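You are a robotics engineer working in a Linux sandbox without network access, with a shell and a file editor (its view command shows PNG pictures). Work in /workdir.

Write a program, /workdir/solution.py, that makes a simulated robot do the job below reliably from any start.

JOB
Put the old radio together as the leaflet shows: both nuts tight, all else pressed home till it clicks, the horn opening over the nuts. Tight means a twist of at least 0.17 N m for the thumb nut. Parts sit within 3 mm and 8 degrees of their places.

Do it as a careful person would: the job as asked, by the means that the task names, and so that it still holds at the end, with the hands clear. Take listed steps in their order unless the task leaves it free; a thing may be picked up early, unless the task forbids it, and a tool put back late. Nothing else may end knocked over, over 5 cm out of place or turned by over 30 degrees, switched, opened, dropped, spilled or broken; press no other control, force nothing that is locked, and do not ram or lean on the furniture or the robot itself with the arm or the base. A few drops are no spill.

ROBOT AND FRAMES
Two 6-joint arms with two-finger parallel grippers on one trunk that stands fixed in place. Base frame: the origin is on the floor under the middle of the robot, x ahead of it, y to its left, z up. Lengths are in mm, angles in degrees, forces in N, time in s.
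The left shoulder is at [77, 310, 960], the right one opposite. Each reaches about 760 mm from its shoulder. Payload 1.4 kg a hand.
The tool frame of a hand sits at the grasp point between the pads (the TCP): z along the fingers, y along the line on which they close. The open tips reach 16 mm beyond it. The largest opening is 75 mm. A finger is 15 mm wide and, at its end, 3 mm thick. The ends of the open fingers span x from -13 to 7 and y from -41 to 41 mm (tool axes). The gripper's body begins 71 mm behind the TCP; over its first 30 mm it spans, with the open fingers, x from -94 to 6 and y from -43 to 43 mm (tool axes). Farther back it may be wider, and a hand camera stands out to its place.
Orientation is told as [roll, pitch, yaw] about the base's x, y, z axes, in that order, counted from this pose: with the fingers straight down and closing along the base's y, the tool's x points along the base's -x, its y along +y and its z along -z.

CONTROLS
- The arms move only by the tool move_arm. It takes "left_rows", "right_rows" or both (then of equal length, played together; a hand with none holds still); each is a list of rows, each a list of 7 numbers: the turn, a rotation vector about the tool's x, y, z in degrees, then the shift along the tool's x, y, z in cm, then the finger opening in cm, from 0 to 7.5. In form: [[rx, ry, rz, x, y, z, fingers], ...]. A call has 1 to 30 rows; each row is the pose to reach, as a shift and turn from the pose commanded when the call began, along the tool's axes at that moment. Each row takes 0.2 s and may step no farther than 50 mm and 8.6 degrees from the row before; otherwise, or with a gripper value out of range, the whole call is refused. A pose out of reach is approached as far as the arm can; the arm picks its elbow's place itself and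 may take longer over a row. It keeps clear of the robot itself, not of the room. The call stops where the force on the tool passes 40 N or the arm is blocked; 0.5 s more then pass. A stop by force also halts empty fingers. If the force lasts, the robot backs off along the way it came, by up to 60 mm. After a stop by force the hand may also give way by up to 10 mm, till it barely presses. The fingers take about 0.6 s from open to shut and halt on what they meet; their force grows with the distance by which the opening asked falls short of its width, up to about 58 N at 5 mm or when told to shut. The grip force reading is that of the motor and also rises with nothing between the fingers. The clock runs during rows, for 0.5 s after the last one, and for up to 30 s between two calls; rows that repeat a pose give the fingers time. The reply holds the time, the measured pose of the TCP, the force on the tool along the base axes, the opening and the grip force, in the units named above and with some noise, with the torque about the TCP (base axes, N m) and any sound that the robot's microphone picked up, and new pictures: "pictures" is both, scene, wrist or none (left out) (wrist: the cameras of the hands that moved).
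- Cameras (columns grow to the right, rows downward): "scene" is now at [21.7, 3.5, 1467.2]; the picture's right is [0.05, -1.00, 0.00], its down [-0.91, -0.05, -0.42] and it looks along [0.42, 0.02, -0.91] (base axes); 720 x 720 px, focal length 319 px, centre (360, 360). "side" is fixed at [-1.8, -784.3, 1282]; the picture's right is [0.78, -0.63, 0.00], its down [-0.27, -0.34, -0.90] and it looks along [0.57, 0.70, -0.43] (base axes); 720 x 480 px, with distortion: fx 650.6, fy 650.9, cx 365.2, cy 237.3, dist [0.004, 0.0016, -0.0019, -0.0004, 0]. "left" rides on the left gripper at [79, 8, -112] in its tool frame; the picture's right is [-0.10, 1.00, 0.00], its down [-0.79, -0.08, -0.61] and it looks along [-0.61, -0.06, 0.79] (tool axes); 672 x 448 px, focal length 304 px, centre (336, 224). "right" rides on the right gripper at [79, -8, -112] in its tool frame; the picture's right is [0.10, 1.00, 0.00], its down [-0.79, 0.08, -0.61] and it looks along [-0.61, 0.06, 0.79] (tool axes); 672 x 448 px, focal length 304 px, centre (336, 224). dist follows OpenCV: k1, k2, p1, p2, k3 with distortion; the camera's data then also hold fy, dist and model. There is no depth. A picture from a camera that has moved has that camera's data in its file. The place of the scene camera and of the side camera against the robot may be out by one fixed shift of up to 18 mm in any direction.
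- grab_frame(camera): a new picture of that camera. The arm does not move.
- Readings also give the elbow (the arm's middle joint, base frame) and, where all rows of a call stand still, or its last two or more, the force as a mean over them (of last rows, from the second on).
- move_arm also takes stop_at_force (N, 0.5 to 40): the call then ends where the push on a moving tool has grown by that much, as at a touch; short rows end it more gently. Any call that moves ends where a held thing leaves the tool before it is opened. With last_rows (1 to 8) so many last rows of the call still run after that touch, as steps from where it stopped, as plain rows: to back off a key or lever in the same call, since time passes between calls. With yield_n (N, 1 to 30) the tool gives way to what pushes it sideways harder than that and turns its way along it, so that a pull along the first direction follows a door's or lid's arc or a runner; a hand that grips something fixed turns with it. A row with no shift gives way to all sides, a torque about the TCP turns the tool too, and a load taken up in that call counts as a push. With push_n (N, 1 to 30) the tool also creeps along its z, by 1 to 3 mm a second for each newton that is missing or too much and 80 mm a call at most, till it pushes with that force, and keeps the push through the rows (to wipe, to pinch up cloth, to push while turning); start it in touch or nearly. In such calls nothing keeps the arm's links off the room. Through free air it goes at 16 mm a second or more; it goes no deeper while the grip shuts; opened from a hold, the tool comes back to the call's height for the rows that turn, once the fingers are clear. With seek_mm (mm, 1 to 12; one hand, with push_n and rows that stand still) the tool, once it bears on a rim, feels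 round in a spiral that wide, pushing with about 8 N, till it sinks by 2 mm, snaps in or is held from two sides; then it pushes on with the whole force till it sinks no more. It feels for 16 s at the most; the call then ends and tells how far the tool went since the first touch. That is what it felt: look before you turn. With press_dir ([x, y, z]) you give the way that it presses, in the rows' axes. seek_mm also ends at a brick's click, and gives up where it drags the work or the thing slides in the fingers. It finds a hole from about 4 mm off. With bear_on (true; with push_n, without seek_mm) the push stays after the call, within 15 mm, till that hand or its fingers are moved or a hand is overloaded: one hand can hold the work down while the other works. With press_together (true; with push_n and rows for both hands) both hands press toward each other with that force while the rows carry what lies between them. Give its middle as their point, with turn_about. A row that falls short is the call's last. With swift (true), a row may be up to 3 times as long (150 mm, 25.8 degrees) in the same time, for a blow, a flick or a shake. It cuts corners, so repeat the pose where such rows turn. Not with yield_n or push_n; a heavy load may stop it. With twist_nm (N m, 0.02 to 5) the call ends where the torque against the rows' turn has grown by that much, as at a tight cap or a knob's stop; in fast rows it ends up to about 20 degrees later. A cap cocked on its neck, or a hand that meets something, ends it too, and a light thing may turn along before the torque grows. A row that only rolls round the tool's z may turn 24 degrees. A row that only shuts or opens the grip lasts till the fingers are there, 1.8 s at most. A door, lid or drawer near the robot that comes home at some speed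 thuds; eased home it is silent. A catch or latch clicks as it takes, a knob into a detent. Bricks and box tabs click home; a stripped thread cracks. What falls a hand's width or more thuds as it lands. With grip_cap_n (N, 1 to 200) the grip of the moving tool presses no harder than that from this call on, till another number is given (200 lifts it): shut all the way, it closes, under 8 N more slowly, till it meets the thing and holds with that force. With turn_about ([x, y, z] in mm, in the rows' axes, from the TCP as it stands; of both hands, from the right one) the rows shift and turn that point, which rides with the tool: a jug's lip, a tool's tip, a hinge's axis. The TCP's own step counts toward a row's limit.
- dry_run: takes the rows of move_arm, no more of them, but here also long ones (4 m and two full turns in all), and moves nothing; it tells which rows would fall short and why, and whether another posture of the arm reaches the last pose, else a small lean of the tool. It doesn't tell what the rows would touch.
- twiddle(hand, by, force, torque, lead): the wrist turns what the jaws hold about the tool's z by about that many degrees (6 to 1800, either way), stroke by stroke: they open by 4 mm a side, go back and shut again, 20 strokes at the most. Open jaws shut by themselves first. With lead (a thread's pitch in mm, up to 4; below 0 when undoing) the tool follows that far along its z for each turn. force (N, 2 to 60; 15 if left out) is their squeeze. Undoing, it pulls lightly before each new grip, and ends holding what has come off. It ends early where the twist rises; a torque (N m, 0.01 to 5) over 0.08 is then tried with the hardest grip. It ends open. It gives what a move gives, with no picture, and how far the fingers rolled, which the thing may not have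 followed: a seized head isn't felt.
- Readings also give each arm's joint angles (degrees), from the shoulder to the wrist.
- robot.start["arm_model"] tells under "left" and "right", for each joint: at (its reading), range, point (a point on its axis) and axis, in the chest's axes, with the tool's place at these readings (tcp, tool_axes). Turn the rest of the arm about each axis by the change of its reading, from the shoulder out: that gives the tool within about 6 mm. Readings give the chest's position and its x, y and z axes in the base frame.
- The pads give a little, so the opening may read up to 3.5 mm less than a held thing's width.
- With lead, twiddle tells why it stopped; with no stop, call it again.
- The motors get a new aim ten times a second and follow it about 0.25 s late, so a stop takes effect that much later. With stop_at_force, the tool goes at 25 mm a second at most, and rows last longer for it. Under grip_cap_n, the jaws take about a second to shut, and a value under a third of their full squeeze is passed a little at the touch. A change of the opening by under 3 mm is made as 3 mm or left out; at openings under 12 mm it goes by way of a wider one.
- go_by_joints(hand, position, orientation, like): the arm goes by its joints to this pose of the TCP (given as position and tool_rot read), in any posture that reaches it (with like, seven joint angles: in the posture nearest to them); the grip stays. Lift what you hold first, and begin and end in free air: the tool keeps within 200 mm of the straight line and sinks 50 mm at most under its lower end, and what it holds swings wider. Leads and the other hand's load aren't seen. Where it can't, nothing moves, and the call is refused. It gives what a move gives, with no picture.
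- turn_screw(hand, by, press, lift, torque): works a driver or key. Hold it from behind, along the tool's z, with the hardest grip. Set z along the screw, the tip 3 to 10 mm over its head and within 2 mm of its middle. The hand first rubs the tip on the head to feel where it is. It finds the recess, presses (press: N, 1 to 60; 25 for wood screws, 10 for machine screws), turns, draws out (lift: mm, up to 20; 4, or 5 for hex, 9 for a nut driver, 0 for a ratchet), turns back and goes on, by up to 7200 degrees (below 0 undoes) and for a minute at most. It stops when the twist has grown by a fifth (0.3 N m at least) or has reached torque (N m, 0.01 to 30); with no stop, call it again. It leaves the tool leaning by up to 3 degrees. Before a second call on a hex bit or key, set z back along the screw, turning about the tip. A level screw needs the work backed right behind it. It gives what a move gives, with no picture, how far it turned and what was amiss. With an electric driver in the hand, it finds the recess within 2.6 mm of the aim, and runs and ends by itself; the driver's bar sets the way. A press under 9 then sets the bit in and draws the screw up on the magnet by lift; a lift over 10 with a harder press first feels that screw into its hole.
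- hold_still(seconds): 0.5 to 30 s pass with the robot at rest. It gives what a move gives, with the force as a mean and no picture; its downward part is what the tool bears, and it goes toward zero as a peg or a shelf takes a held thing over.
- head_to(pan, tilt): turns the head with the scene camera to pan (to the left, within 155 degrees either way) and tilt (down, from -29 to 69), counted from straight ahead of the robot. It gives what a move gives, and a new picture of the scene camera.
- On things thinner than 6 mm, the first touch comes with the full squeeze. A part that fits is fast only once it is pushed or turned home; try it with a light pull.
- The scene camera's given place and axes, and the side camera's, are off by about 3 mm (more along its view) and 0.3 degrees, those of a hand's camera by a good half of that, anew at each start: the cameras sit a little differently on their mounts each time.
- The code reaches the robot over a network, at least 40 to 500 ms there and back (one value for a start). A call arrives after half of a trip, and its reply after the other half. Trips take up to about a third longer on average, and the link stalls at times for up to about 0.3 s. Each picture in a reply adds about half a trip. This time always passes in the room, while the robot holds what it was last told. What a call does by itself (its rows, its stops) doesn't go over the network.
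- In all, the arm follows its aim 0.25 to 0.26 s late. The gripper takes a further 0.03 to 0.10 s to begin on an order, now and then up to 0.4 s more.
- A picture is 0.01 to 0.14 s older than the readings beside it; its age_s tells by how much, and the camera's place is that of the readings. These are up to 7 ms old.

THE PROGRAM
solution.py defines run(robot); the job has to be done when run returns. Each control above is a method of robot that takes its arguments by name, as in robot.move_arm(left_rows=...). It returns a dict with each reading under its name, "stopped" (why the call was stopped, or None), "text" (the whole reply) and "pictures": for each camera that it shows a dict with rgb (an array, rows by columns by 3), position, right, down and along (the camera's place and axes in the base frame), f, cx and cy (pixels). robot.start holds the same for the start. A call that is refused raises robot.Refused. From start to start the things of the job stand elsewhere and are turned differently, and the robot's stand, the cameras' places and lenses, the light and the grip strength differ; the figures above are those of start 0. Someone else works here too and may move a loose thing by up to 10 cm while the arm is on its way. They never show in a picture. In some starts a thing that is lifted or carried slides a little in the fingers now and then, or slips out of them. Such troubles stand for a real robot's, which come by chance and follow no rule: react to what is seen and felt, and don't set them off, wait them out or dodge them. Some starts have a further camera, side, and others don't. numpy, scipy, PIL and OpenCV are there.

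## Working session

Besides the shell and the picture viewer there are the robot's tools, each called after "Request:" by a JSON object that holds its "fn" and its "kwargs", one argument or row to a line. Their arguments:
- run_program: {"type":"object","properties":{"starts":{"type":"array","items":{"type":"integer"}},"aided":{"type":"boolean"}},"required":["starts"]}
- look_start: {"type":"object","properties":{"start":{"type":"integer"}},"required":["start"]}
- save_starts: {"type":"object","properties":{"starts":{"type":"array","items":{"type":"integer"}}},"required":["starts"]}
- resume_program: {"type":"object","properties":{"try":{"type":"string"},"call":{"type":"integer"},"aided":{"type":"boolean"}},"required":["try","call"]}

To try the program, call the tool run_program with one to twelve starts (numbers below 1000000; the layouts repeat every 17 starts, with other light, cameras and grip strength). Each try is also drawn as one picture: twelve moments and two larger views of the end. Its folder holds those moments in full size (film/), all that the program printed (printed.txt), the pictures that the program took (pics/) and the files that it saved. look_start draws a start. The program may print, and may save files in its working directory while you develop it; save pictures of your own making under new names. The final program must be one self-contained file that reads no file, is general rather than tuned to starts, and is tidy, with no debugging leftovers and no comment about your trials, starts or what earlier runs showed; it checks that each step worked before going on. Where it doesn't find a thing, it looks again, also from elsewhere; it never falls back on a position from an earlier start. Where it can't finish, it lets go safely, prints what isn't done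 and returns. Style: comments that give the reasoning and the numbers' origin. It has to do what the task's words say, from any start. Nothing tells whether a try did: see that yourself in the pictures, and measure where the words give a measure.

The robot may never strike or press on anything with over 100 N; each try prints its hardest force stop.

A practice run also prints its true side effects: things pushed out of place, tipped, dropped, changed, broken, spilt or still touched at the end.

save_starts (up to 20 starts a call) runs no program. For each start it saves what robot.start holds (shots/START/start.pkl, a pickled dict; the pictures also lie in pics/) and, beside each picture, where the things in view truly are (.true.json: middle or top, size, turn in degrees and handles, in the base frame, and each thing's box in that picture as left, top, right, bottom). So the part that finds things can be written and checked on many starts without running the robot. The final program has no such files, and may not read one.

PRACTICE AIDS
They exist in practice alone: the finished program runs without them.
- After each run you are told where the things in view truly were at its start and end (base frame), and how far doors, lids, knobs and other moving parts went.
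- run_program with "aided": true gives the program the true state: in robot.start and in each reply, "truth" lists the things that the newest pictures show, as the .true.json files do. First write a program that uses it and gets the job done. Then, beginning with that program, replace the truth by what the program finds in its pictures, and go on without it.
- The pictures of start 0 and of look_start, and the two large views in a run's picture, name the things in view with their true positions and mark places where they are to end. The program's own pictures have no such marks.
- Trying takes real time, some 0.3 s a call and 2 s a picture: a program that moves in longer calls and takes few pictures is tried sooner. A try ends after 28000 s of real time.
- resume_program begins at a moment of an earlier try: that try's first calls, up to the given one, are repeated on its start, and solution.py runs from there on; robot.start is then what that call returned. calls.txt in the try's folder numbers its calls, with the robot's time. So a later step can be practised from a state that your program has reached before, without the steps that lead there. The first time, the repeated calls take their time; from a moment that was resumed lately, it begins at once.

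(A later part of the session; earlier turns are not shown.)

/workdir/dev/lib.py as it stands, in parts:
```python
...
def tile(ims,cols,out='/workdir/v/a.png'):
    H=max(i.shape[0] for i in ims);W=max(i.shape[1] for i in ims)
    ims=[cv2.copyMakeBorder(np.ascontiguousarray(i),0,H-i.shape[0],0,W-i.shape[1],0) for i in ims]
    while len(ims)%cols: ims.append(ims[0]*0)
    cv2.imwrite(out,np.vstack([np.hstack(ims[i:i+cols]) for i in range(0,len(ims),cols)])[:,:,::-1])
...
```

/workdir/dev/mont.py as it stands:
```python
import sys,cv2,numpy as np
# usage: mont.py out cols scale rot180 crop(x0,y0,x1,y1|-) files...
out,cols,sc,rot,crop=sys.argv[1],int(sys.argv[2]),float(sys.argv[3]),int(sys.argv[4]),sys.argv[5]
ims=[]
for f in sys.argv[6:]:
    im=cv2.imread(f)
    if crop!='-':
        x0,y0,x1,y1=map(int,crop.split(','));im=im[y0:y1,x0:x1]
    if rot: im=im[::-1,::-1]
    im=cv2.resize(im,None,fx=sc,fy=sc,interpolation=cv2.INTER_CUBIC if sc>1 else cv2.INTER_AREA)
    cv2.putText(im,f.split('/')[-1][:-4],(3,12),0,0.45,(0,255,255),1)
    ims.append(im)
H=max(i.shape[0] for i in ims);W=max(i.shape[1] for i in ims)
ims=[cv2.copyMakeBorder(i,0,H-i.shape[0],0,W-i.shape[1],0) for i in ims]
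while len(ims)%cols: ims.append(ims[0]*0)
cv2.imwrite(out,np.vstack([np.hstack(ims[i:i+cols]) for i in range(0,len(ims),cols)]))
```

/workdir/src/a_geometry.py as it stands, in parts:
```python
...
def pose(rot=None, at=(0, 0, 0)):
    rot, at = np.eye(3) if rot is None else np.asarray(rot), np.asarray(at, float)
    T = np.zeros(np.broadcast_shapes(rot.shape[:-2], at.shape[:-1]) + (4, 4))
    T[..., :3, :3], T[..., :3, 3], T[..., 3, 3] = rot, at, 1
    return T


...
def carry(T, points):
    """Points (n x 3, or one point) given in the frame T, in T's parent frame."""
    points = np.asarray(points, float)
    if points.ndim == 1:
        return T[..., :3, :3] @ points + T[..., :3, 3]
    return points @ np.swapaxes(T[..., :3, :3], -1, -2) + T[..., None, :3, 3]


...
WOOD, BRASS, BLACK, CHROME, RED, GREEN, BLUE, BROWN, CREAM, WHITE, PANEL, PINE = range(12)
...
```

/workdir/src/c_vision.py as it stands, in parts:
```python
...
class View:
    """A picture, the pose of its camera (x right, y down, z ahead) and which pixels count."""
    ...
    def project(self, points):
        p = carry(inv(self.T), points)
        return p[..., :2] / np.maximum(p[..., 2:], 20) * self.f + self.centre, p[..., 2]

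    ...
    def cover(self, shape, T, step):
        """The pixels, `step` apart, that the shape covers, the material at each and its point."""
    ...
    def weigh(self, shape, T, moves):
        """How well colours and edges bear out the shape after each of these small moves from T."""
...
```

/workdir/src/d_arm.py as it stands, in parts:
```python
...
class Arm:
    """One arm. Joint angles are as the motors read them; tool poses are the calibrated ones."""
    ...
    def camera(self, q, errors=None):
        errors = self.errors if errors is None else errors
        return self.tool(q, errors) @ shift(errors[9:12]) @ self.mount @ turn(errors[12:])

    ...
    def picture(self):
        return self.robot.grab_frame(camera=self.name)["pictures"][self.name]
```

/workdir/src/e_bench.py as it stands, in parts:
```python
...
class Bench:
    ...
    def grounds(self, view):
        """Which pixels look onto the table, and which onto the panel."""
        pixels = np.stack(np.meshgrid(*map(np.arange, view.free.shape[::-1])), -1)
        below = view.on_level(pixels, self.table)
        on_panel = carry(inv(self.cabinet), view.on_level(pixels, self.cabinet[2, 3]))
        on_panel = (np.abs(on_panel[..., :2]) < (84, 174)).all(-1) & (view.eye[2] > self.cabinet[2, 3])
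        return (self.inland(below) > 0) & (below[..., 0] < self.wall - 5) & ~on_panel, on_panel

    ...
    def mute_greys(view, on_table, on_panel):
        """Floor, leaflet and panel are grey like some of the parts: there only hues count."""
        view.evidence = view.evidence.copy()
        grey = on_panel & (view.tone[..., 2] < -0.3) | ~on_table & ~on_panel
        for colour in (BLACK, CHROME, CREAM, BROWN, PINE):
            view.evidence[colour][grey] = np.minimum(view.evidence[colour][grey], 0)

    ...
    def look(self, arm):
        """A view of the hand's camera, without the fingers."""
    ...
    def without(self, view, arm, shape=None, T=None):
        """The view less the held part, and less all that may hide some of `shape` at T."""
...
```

```bash
cd /workdir; cat dev/lib.py dev/replay.py; ls runs | tr '\n' ' '; ls runs/015_start0/looks | wc -l; ls shots | tr '\n' ' '
```

```text
import sys,glob,pickle,time,os
sys.path.insert(0,'/workdir/dev')
def TRACE(*a): pass
for _f in sorted(glob.glob('/workdir/src/[a-y]_*.py')): exec(compile(open(_f).read(),_f,'exec'))
np.set_printoptions(precision=2,suppress=True,linewidth=170)
def loadlog(d):
    L=pickle.load(open(d+'/log.pkl','rb'))
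    for e in L:
        for c,p in e['pics'].items(): p['path']=d+'/'+p['file']
    return L
def withrgb(p): return dict(p,rgb=cv2.imread(p['path'])[:,:,::-1].copy())
def tile(ims,cols,out='/workdir/v/a.png'):
    H=max(i.shape[0] for i in ims);W=max(i.shape[1] for i in ims)
    ims=[cv2.copyMakeBorder(np.ascontiguousarray(i),0,H-i.shape[0],0,W-i.shape[1],0) for i in ims]
    while len(ims)%cols: ims.append(ims[0]*0)
    cv2.imwrite(out,np.vstack([np.hstack(ims[i:i+cols]) for i in range(0,len(ims),cols)])[:,:,::-1])
def overlay(view,items,pad=12,size=(400,300),flip=False,rgb=None):
    im=np.clip(view.rgb,0,255).astype(np.uint8) if rgb is None else rgb
    im=im.copy();im[view.free==0]=im[view.free==0]*.75+(0,0,30)
    U=[view.project(carry(T,s.edges(carry(inv(T),view.eye))[0]))[0] for s,T in items];uv=np.vstack(U)
    lo=np.clip(uv.min(0)-pad,0,np.array(im.shape[1::-1])-20).astype(int);hi=np.maximum(uv.max(0)+pad,lo+20).astype(int);im=im[lo[1]:hi[1],lo[0]:hi[0]]
    k=min(size[0]/im.shape[1],size[1]/im.shape[0]);im=cv2.resize(im,None,fx=k,fy=k,interpolation=cv2.INTER_CUBIC)
    for a in np.round((uv-lo+.5)*k-.5).astype(int):
        if 0<=a[0]<im.shape[1] and 0<=a[1]<im.shape[0]: im[a[1]:a[1]+1+(k>3),a[0]:a[0]+1+(k>3)]=(0,255,255)
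    return im[::-1,::-1] if flip else im
def scenes():
    for d in sorted(glob.glob('/workdir/runs/00[467]_*')):
        L=loadlog(d)
        if len(L)>3: yield d,withrgb(L[3]['pics']['scene']),L[0]['truth']
KINDS=PARTS+[HOLDER]
def truth_poses(truth):
    """cabinet pose and the part poses (in the order of KINDS) from a full truth list"""
    c=truth[0];cab=shift(np.array(c['centre'])+[0,0,25])@turn(Z,c['yaw']+90);out=[]
    assert len(truth)==14
    for k,t in zip(KINDS,truth[1:]):
        n=t['name'];y=t['yaw'];tilt=t['tilt']
        R={'brass link':turn(Z,y),'radio valve':turn(Z,y+90)@turn(X,-tilt),'tuning coil':turn(Z,y)@turn(Y,tilt),'speaker horn':turn(Z,y-90)@turn(Y,tilt),'coil holder':turn(Z,y+90)}.get(n,pose())
        out.append(shift(t['centre'])@R@shift(-k.shape.middle))
    return cab,out
"""old hand pictures with calibrated poses"""
import re,json
def layout_truth():
    return {int(d[-2:])%17:t for d,p,t in scenes()}
class _R: start={h+k:v for h in('left','right') for k,v in(('_tool_rot',[0,0,0]),('_position',[300,0,1000]))}
def replay(d):
    S=pickle.load(open(d+'/state_ready.pkl','rb'));b=Bench();vars(b).update(S['bench'])
    for t,(T,place) in zip(b.things,S['things']): t.T=T
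    files=[f for f in sorted(glob.glob(d+'/pics/*.json')) if not os.path.basename(f).startswith('000') and 'scene' not in f]
    reply={};out=[];k=len(files)-len(re.findall(r"=== \d+ grab_frame {'camera': '(?:left|right)",open(d+'/replies.txt').read()))
    for block in open(d+'/replies.txt').read().split('=== ')[1:]:
        head,*lines=block.split('\n');n=int(head.split()[0])
        for l in lines:
            m=re.match(r'((?:left|right)_(?:position|tool_rot|finger_gap)): (.*)',l)
            if m: reply[m[1]]=json.loads(m[2])
        if 'grab_frame' in head and 'scene' not in head:
            h='left' if 'left' in head else 'right';p=json.load(open(files[k]));assert h in files[k];p['path']=files[k][:-4]+'png';k+=1
            out.append((n,h,dict(reply),p))
    return b,S,out
def arm_of(S,h,reply,p):
    a=Arm(_R,h);a.errors=S['arms'][h=='right']['errors'];a.wood=S['arms'][h=='right']['wood'];a.reply=reply;a.picture=lambda:withrgb(p);return a
002_start16 003_start16 004_start10 004_start13 004_start15 005_start10 006_start17 006_start18 006_start19 006_start20 006_start21 006_start22 006_start23 006_start24 006_start25 007_start25 007_start26 007_start28 007_start29 007_start31 007_start33 008_start5 008_start8 009_start5 009_start8 010_start5 010_start8 011_start8 012_start0 012_start3 012_start5 012_start8 013_start3 014_start0 015_start0 015_start3 015_start5 015_start8 114
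0 1 10 11 12 13 14 15 16 2 3 4 5 6 7 8 9 
```

```bash
cd /workdir; sed -n 637,905p runs/015_start8/log.txt | grep -v "look \|loose" | cut -c1-200 | awk 'NR<60 || (NR>60 && NR<125)'
```

```text
1606.1   SETBACK it is not to be found
1606.1 RESULT 8 False
1606.1 STEP 9 green coil
1611.5 survey #264 cabinet [536.6  10.8 818.1] [ 0.  -0.   0.9] ['thumb nut']
1616.7 PLAN green coil L grip 163 at [12.  -0.  53.2] z [-0.94, 0.0, -0.34] cost 5.9 take 3.5 put 2.4 final
1619.9   take green coil [-2.  -0.6  0.6] [-0.2 -0.4 -0.4]
1621.5   at grip green coil [ 1.  -0.2  0.7] [-0.  -0.   0.2]
1622.9   gripped left gap 49.8 green coil 51
1625.8    held #270 0.77 341.83 [573.8 357.2 797.3] z [-0.01, -1.0, -0.04]
1625.9    held #271 0.78 344.44 [573.8 357.5 797.1] z [-0.01, -1.0, -0.04]
1632.2    held #272 0.89 319.79 [489.5 149.9 828.6] z [0.01, -0.01, 1.0]
1632.2    socket #273 0.76 [536.2  11.9 818.2] z [0.0, -0.0, 1.0]
1632.2   line up left gap 49.8 [-1.2  2.1  6.5] [ 0.5 -0.2 -0.1] [-0.4  1.1  0.1] [0.3 0.3 0.2]
1636.6    held #274 0.87 321.80 [493.5 151.9 823.5] z [0.0, -0.01, 1.0]
1636.7    socket #275 0.80 [535.2   9.6 818.3] z [0.0, -0.0, 1.0]
1636.7   line up left gap 49.8 [ 2.9 -2.3  1.4] [ 0. -0.  0.] [-1.5 -1.2  0.2] [ 0.3  0.2 -0.1]
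1640.0    held #276 0.87 323.62 [490.3 149.3 821.9] z [0.01, -0.01, 1.0]
1640.1    socket #277 0.85 [534.7   9.6 818.8] z [0.0, -0.0, 1.0]
1640.1   line up left gap 49.8 [ 0.3  0.4 -0.7] [ 0. -0.  0.] [-2.  -1.1  0.6] [ 0.3  0.3 -0.1]
1640.1   lined up: tilt 70 eye [ -8.5  90.9 181.1] gap 49.8
1640.1 STATE lined9 call 436
1644.0     dip [0. 0.] -> [ 2.8 -0.  -4.9] turn [-0.4 -0.4  0.3] F [-4.1, -2.5, 1.7] T [0.1, 0.04, -0.01] lag [-0.   0.5 -0.2  0.4  0.3  0.5] 
1648.3     dip [1.7 0. ] -> [ 3.4 -1.9 -4.7] turn [-0.5 -0.4  0.5] F [-1.1, -0.1, 1.8] T [0.1, 0.0, 0.0] lag [-0.   0.7 -0.5  1.2  0.4  1.1] 
1652.8     dip [-1.7  0. ] -> [ 3.2  1.4 -4.4] turn [-0.5 -0.4  0.5] F [-1.1, -0.2, 0.6] T [-0.01, 0.01, -0.02] lag [-0.   0.7 -0.6  1.1  0.4  1. ] 
1657.3     dip [0.9 1.5] -> [ 4.4 -1.3 -4.6] turn [-0.5 -0.5  0.2] F [0.8, 1.2, 1.6] T [0.1, 0.02, -0.03] lag [-0.   0.4  0.1  0.1  0.4  0.2] 
1661.8    held #278 0.88 318.70 [492.1 149.6 824.9] z [-0.0, -0.0, 1.0]
1661.9    socket #279 0.82 [534.7   9.7 818.2] z [0.0, -0.01, 1.0]
1661.9   line up left gap 49.8 [ 0.4 -1.3  2.6] [-0.4  0.2  0.1] [-1.9 -1.   0. ] [ 0.4  0.3 -0.1]
1661.9   lined up: tilt 70 eye [ -8.2  91.1 184.2] gap 49.8
1666.6     dip [-0.9 -1.5] -> [ 0.3 -0.3 -6.1] turn [-1.   0.   0.1] F [-3.2, -1.3, 2.3] T [0.01, -0.01, 0.04] lag [ 0.  -0.2  0.4 -0.5  0.8 -0.1] 
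1668.8     light [-0.9 -1.5] -> [  0.6   0.4 -14.1] turn [ 0.4 -0.  -0. ] F [-1.7, -0.6, 0.7] T [-0.08, 0.0, 0.02] lag [-0.  -0.1  0.2 -0.1  2.3  0.1] 
1671.0     push (6,) -> [ 0.3  0.9 -4.6] turn [ 1.   0.  -0.3] F [-4.1, -2.7, 5.6] T [-0.12, 0.0, -0.01] lag [ 0.1 -0.1  0.8 -1.1  4.3 -0.2] 
1673.1     push (11,) -> [ 0.3  1.8 -6.1] turn [ 1.5 -0.2 -0.3] F [-2.1, -2.3, 9.7] T [-0.25, 0.01, 0.04] lag [ 0.   0.3  0.5 -1.1  8.4 -0. ] 
1675.9     push (16,) -> [ 0.7  2.6 -8.3] turn [ 2.2 -0.1 -0.4] F [4.4, 0.5, 14.2] T [-0.17, 0.15, -0.26] lag [ 0.   0.5  0.9 -1.9 12.2  0.1] snap
1681.4     push (0,) -> [ 0.3  0.4 -2.9] turn [ 0.4  0.  -0. ] F [-3.8, -1.8, -0.8] T [-0.27, -0.04, -0.03] lag [ 0.  -0.2 -0.   0.5 -0.4  0.3] snap
1685.2    socket #280 0.80 [536.   12.2 816.9] z [0.01, -0.01, 1.0]
1685.2    seated #281 0.81 [491.3 149.9 804.3] z [0.01, 0.01, 1.0]
1685.2 FITTED green coil rel [-1.6  0.  -2.2] [ 0.1  0.7 -0.6] truth [([494.0, 149.0, 831.0], 90.0, 0)]
1685.2 STATE done9 call 452
1685.2 RESULT 9 True
1685.2 STEP 10 blue coil
1690.4 survey #282 cabinet [536.6  10.8 818.1] [ 0.  -0.   0.9] ['thumb nut']
1695.6 PLAN blue coil L grip 83 at [12. -0. 16.] z [-1.0, 0.0, -0.0] cost 16.3 take 3.0 put 1.7 spare
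1702.0   take blue coil [-1.2  2.3  1.2] [-0.   0.3  0.7]
1704.5   at grip blue coil [ 0.8 -1.6 -0.4] [0.6 0.6 0. ]
1706.2   gripped left gap 31.0 blue coil 32
1709.3    held #291 0.17 253.70 [331.2 230.7 797.1] z [0.12, 0.99, -0.08]
1709.4    held #292 0.89 426.21 [332.3 234.7 795.2] z [0.07, 1.0, -0.01]
1709.4   slid [0.7 0.6 4.8] [4.3 0.9 0.5]
1717.5    held #293 0.88 409.43 [385.4 189.9 797.9] z [-0.44, -0.9, 0.0]
1721.0   laid left gap 31.0 [-6.3 -2.2  1.1] [-0.1  0.4  0.2] [-0.1  0.1  0.2 -0.5  0.4  0.3]
1728.2 survey #294 cabinet [536.6  10.8 818.1] [ 0.  -0.   0.9] ['thumb nut']
1734.1 PLAN blue coil L grip 77 at [-12.   0.  20.] z [1.0, -0.0, 0.0] cost 15.4 take 2.2 put 1.4 spare
1741.4   take blue coil [-0.6  0.8  2.4] [-0.2  0.2 -0.3]
1743.2   at grip blue coil [-0.5  0.1 -0.3] [-0.1  0.3  0.2]
1744.5   gripped left gap 42.2 blue coil 32
1745.3   SETBACK the fingers did not close on it as they should
1752.7 survey #303 cabinet [536.6  10.8 818.1] [ 0.  -0.   0.9] ['thumb nut']
1759.6   SETBACK no hand can take it as it lies
1759.6 STEP 11 horn
1765.6 survey #308 cabinet [536.6  10.8 818.1] [ 0.  -0.   0.9] ['thumb nut']
1775.9 PLAN horn R grip 467 at [-39.6  -0.3 117.6] z [0.81, -0.47, -0.34] cost 16.2 take 2.9 put 0.9 spare
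1782.1   take horn [ 0.9 -0.8  0.9] [-0.4 -0.5  0.4]
1784.4   at grip horn [-0.6  1.5  1.2] [-0.1 -0.2 -0. ]
1785.8   at grip horn [0.5 0.5 0.1] [ 0.   0.2 -0.3]
1787.5   gripped right gap 21.8 horn 19.30
1791.0    held #316 0.31 416.95 [ 518.1 -477.7  828.7] z [0.39, 0.92, -0.01]
1791.1    held #317 0.92 628.62 [ 509.8 -477.1  832.5] z [0.44, 0.9, -0.0]
1791.1   slid [-2.   9.9 -2.1] [ 5.   0.1 -0.5]
1800.3    held #318 0.85 178.08 [ 598.7 -516.5  782.2] z [0.09, -0.04, 1.0]
1804.3   laid right gap 21.8 [-0.8 -1.4  1.2] [ 0.1 -0.1  0.4] [-0.1  0.   1.1 -1.  -0.1  0.1]
1813.4 survey #319 cabinet [536.6  10.8 818.1] [ 0.  -0.   0.9] ['thumb nut']
1821.5 PLAN horn R grip 534 at [-16.3   0.7 150.2] z [-0.5, -0.84, -0.22] cost 6.1 take 3.0 put 3.1 final
1829.8   take horn [-6.  -2.3 -0.3] [-0.8 -1.6  0.3]
1832.7   at grip horn [-1.6 -1.8  0.1] [ 0.6 -0.4 -0.6]
1834.2   at grip horn [-0.6 -0.4 -0.1] [-0.   0.2 -0. ]
1836.1   gripped right gap 28.4 horn 24.50
1837.5   SETBACK the fingers did not close on it as they should
1846.6 survey #322 cabinet [536.6  10.8 818.1] [ 0.  -0.   0.9] ['thumb nut']
1853.1 PLAN horn R grip 544 at [-16.3   0.5 150.5] z [-0.5, -0.61, -0.61] cost 7.1 take 3.7 put 3.0 final
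1861.4   take horn [-6.5 -4.1 -0.7] [-0.2 -1.2  0.6]
1863.4   at grip horn [-0.1 -1.4  1. ] [ 0.2 -0.1 -0. ]
1864.9   gripped right gap 26.7 horn 24.50
1868.5    held #325 0.30 43.84 [ 602.6 -515.6  785.9] z [0.01, 0.01, 1.0]
1868.6    held #326 0.58 528.54 [ 593.6 -517.3  784.6] z [0.07, 0.02, 1.0]
1868.6   slid [-6.1  7.3 -1.4] [2.7 2.4 4.2]
1877.7    held #327 0.64 369.91 [ 587.1 -123.   828.6] z [-0.05, 0.07, 1.0]
1877.8    held #328 0.64 305.78 [ 587.2 -119.1  828.5] z [-0.05, 0.04, 1.0]
1877.9    socket #329 1.00 [538.9   9.9 818.9] z [-0.0, 0.0, 1.0]
1877.9   line up right gap 26.4 [-6.  11.7  6.7] [4.1 2.6 3.9] [ 2.2 -0.9  0.8] [-0.  -0.   0.1]
1883.5    held #330 0.65 364.00 [ 579.5 -112.9  819.7] z [0.01, 0.0, 1.0]
1883.6    held #331 0.60 372.78 [ 580.  -113.   819.8] z [0.0, 0.0, 1.0]
1883.6    socket #332 1.00 [541.2   7.2 816.9] z [-0.0, -0.0, 1.0]
1883.7   line up right gap 26.4 [ 3.3 -1.4 -0.1] [ 0.4 -0.3  0.2] [ 4.5 -3.6 -1.2] [ 0.1 -0.  -0.1]
1889.0    held #333 0.66 371.77 [ 583.9 -115.2  820.6] z [-0.01, -0.0, 1.0]
1889.1    held #334 0.59 368.10 [ 584.9 -114.8  820.8] z [-0.01, -0.01, 1.0]
1889.1    socket #335 1.00 [539.5   6.8 818.4] z [0.0, -0.0, 1.0]
1889.1   line up right gap 26.4 [-2.4  0.7 -0.6] [-0.1  0.5 -0.3] [ 2.8 -4.   0.3] [0.1 0.  0.1]
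1889.2   lined up: tilt 54 eye [-110.7  -42.   210.4] gap 26.4
1889.2 STATE lined11 call 526
1895.8     dip [0. 0.] -> [ 1.4  5.4 -2.1] turn [ 1.2 -0.4  0.4] F [2.0, -0.5, 4.2] T [-0.23, 0.22, 0.04] lag [-0.   0.2  0.7  0.1 -0.9 -0.8] 
1902.0     dip [1.7 0. ] -> [ 3.5  5.8 -2. ] turn [ 1.2 -0.7  0.5] F [1.9, 0.2, 4.0] T [-0.23, 0.15, -0.02] lag [ 0.1  0.4  0.4  0.4 -0.9 -0.6] 
1908.5     dip [-1.7  0. ] -> [ 2.2  3.2 -1.8] turn [ 1.4 -0.7  0.2] F [4.8, -1.7, 6.5] T [-0.42, 0.28, 0.01] lag [ 0.1  0.4  0.2  0.8 -1.  -1. ] 
1915.1     dip [0.9 1.5] -> [ 0.5  5.7 -2.3] turn [ 0.8 -0.5  0.2] F [1.3, -0.3, 4.8] T [-0.32, 0.22, 0.0] lag [-0.2  0.5  0.5  0.1 -0.4 -0.7] 
1920.5    held #336 0.27 -7.05 [ 583.2 -113.1  822.4] z [-0.01, -0.01, 1.0]
1920.7    held #337 0.49 308.99 [ 569.  -114.8  823.1] z [0.08, 0.0, 1.0]
1920.7   slid [14.1  2.1  1. ] [ 0.4 -4.8  6. ]
1920.7    socket #338 1.00 [540.9   6.9 816.8] z [0.0, -0.0, 1.0]
1920.7   line up right gap 25.4 [14.   0.2  3.6] [-0.1 -4.4  6. ] [ 4.2 -4.  -1.3] [0.1 0.1 0.1]
1928.2    held #339 0.55 337.16 [ 580.6 -115.   818.2] z [0.01, -0.0, 1.0]
1928.3    held #340 0.61 361.08 [ 578.7 -118.   818.1] z [0.02, 0.02, 1.0]
1928.4    socket #341 1.00 [539.8   7.3 818.1] z [-0.0, -0.0, 1.0]
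1928.4   line up right gap 25.4 [ 0.7  0.8 -2.8] [ 0.  -0.5  0.6] [ 3.1 -3.5 -0. ] [ 0.1 -0.1 -0.2]
1928.4   lined up: tilt 56 eye [-115.7  -30.   200.3] gap 25.4
1935.3     dip [-0.9 -1.5] -> [ 1.8  1.2 -1.7] turn [ 0.6 -0.5  0.1] F [-1.3, -0.9, 4.9] T [-0.31, 0.3, -0.04] lag [-0.1  0.7  0.4 -0.1 -0.1 -0.6] 
1941.0     dip [-0.8  1.5] -> [-1.1  3.5 -1.8] turn [ 0.8 -0.2  0. ] F [1.1, -1.3, 5.2] T [-0.35, 0.38, -0.03] lag [-0.   0.5  0.7 -0.4 -0.3 -0.9] 
1946.6     dip [ 0.9 -1.5] -> [ 2.4  1.5 -1.7] turn [ 0.6 -0.4  0.3] F [-0.3, -1.2, 5.5] T [-0.31, 0.29, 0.0] lag [ 0.   0.6  0.6 -0.5 -0.4 -0.4] 
1952.8     dip [2.5 1.4] -> [ 2.6  5.2 -2.1] turn [ 0.7 -0.8  0.4] F [-1.0, -2.3, 4.8] T [-0.16, 0.28, 0.03] lag [ 0.1  0.7  0.   0.4 -0.5 -0.4] 
1957.4    held #342 0.47 387.08 [ 580.1 -115.4  821.5] z [0.0, 0.0, 1.0]
1957.5    held #343 0.61 395.75 [ 576.4 -118.4  821.5] z [0.03, 0.02, 1.0]
1957.6    socket #344 1.00 [539.8   7.7 818.3] z [-0.0, -0.0, 1.0]
1957.6   line up right gap 25.1 [1.  1.5 0.3] [ 0.1 -0.1  1. ] [ 3.1 -3.2  0.1] [ 0.  -0.1 -0.3]
1957.6   lined up: tilt 57 eye [-117.2  -28.9  202.1] gap 25.1
```

```bash
cd /workdir; python dev/mont.py v/a.png 4 1 0 - $(for n in 316 317 318 326 327 329 333 335 337 341 291 292; do ls runs/015_start8/o/0${n}_*; done)
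```

```text
(no output)
```

View /workdir/v/a.png

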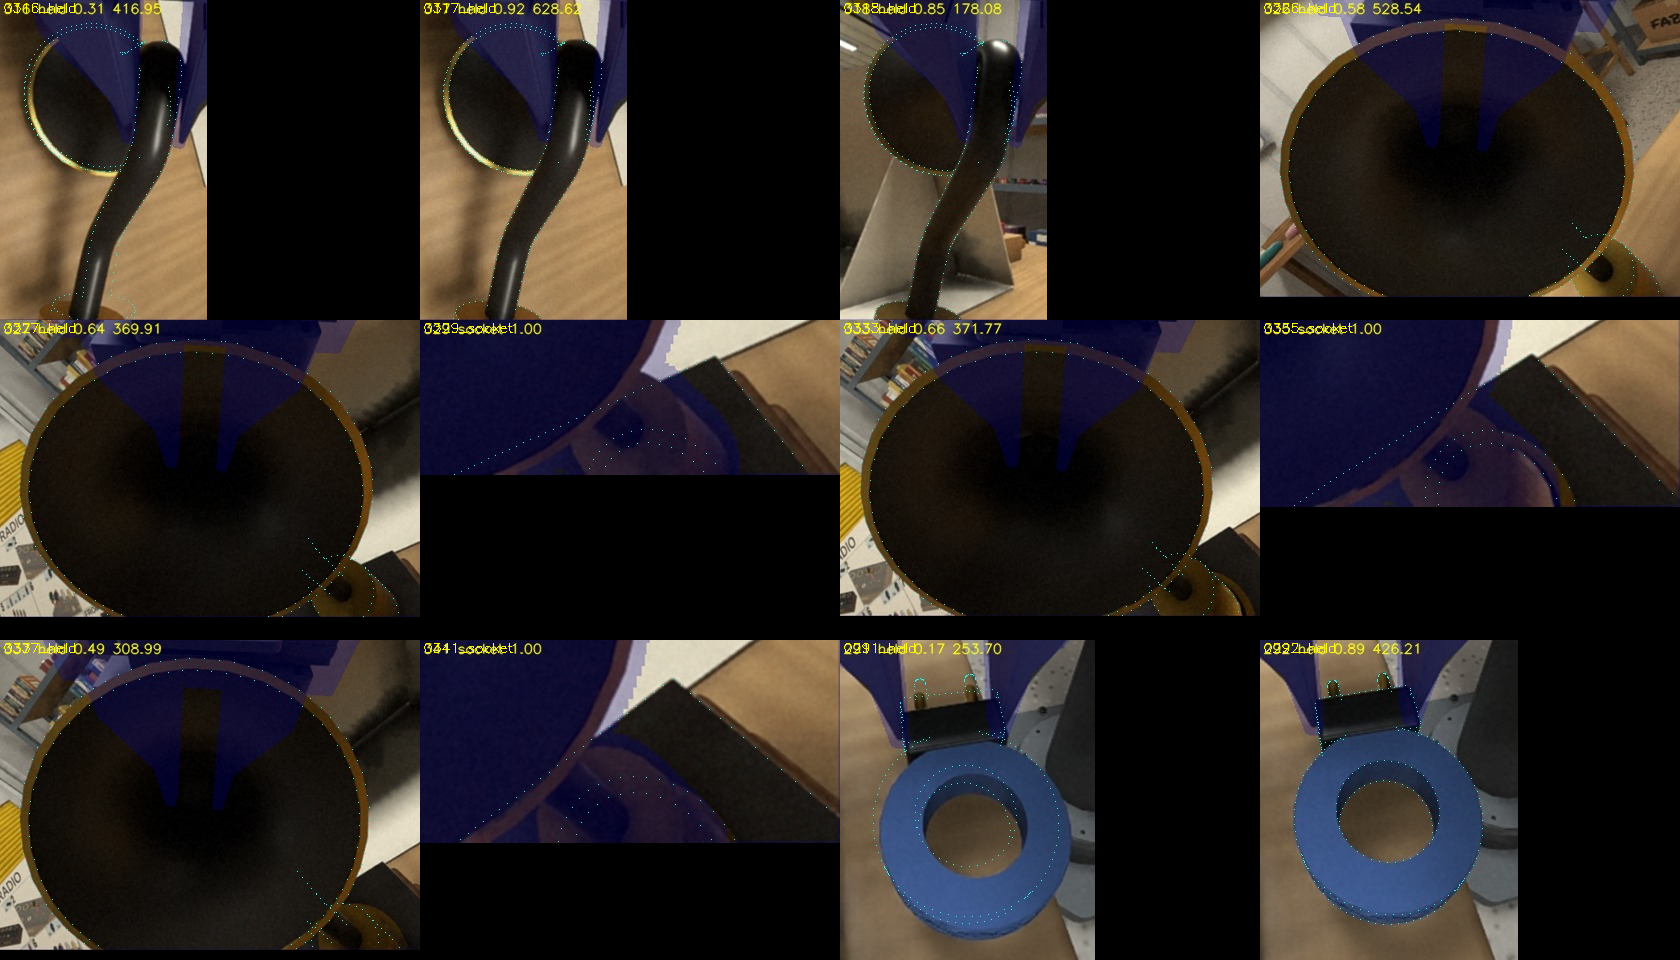

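```bash
cd /workdir; cp -r src /tmp/src_bak3; cat > dev/looks.py <<'E'
"""saved hand looks -> bench, arm, view"""
exec(open('/workdir/dev/lib.py').read())
class _R: start={h+k:v for h in('left','right') for k,v in(('_tool_rot',[0,0,0]),('_position',[300,0,1000]))}
def load_look(path,look=True):
    S=pickle.load(open(path,'rb'));b=Bench();vars(b).update(S['bench'])
    for t,(T,place) in zip(b.things,S['things']): t.T,t.place=T,place
    a=Arm(_R,S['hand']);s=S['arms'][0];vars(a).update(s,held=None if s['held'] is None else b.things[s['held']]);a.reply=S['reply']
    p=dict(S['picture'],rgb=cv2.imdecode(S['picture']['rgb'],1)[:,:,::-1].copy());a.picture=lambda:p
    return b,a,(b.look(a) if look else View(p,a.camera(a.q))),S['truth']
E
cat > dev/t20.py <<'E'
exec(open('/workdir/dev/looks.py').read())
ims=[]
for d in ('015_start0','015_start8','015_start3','015_start5'):
    for f in sorted(glob.glob('/workdir/runs/%s/looks/*.pkl'%d)):
        b,a,v,truth=load_look(f,False)
        for i in (6,8):
            t=b.things[i];T=a.part if a.held is t else t.T
            if T is None: continue
            px,dep=v.project(carry(T,t.kind.shape.middle))
            if dep<330 and dep>20 and 40<px[0]<630 and 40<px[1]<410:
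                r=int(60*304/dep);u,w=px.astype(int)
                im=np.pad(a.picture()['rgb'],((300,300),(300,300),(0,0)))[w+300-r:w+300+r,u+300-r:u+300+r][::-1,::-1]
                im=cv2.resize(im,(200,200),interpolation=cv2.INTER_CUBIC);cv2.putText(im,'%s %s %d d%d'%(d[-1],f[-8:-4],i,dep),(2,11),0,.4,(255,255,0));ims.append(im)
print(len(ims));tile(ims[::max(1,len(ims)//40+(len(ims)>40))][:40],8)
E
python dev/t20.py
```

```text
104
```

View /workdir/v/a.png

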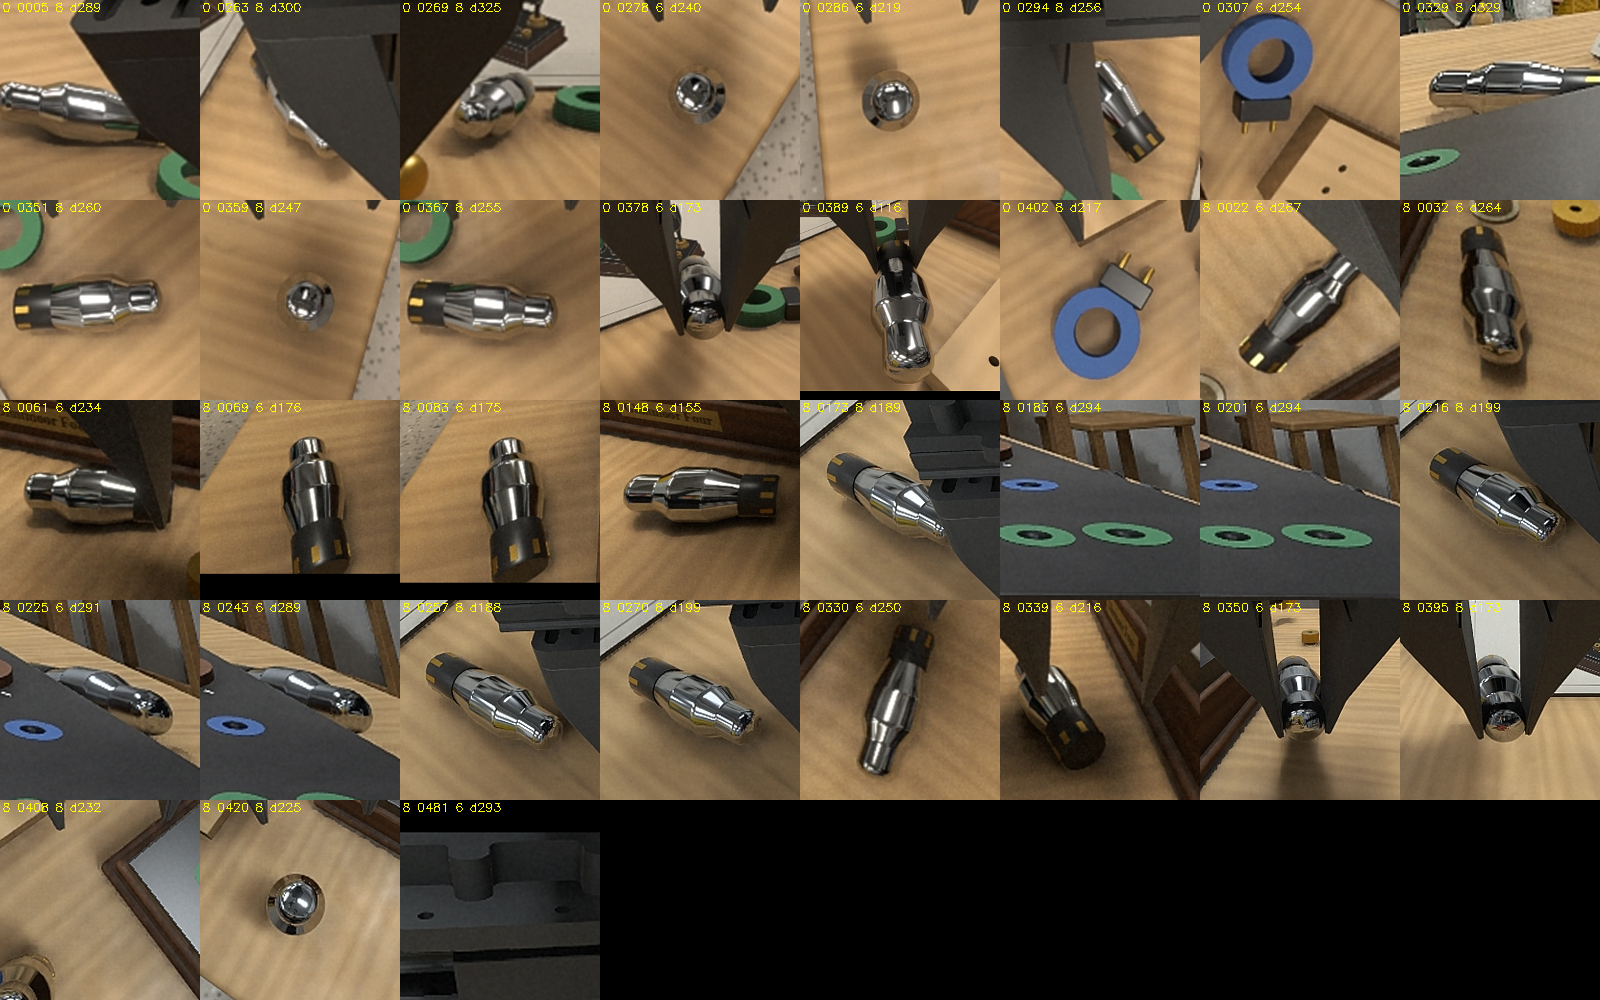

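```bash
cd /workdir; cat > dev/t21.py <<'E'
exec(open('/workdir/dev/looks.py').read())
ims=[]
for f,i in [('015_start0/looks/0278',6),('015_start8/looks/0420',8),('015_start0/looks/0351',8),('015_start0/looks/0265',6),('015_start8/looks/0216',8)]:
    b,a,v,truth=load_look('runs/%s.pkl'%f)
    t=b.things[i];sh=t.kind.shape
    v=b.without(v,a,sh,t.T);b.mute_greys(v,*b.grounds(v))
    print(f,t.T[:3,3],[ (x['centre'],x['tilt']) for x in truth if 'valve' in x['name']],v.weigh(sh,t.T,pose()[None]))
    px,dep=v.project(t.middle);r=int(60*304/dep);u,w=px.astype(int)
    crop=lambda im:cv2.resize(np.pad(im,((300,300),(300,300),(0,0)))[w+300-r:w+300+r,u+300-r:u+300+r],(260,260),interpolation=cv2.INTER_NEAREST)
    ims.append(crop(np.clip(v.rgb*(.6+.4*v.free[...,None]),0,255).astype(np.uint8)))
    for c in (CHROME,WOOD,BLACK):
        e=v.evidence[c];ims.append(crop(np.dstack([np.clip(-e*120,0,255),np.clip(e*100,0,255),0*e]).astype(np.uint8)))
    p,c,_=v.cover(sh,t.T,1);im=np.zeros(v.rgb.shape,np.uint8);ok=(p>=0).all(1)&(p<(672,448)).all(1)
    im[p[ok,1],p[ok,0]]=np.where((c[ok]==CHROME)[:,None],(255,255,255),np.where((c[ok]==WOOD)[:,None],(200,120,0),(0,0,255)));ims.append(crop(im))
    ims.append(crop(np.repeat(np.clip((v.ridges[0]+v.ridges[1])*255,0,255).astype(np.uint8)[...,None],3,2)))
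tile(ims,6)
E
python dev/t21.py
```

```text
015_start0/looks/0278 [410.  400.  748.6] [([628.0, 96.0, 836.0], 1), ([632.0, 289.0, 757.0], 85), ([557.0, 378.0, 757.0], 85), ([409.0, 398.0, 783.0], 0)] [-17.53]
015_start8/looks/0420 [376.68 160.95 754.11] [([423.0, 439.0, 757.0], 85), ([402.0, -103.0, 757.0], 85), ([580.0, 26.0, 836.0], 1), ([377.0, 159.0, 783.0], 0)] [-3.4]
015_start0/looks/0351 [664.86 263.83 760.53] [([628.0, 96.0, 836.0], 1), ([632.0, 289.0, 757.0], 85), ([630.0, -26.0, 836.0], 4), ([409.0, 398.0, 783.0], 0)] [14.54]
015_start0/looks/0265 [511.56 400.45 760.62] [([628.0, 96.0, 836.0], 1), ([632.0, 289.0, 757.0], 85), ([557.0, 378.0, 757.0], 85), ([466.0, 395.0, 757.0], 85)] [67.08]
015_start8/looks/0216 [611.52 438.57 766.8 ] [([431.0, 441.0, 757.0], 85), ([395.0, -73.0, 757.0], 85), ([360.0, 121.0, 757.0], 85), ([571.0, 430.0, 757.0], 85)] [105.78]
```

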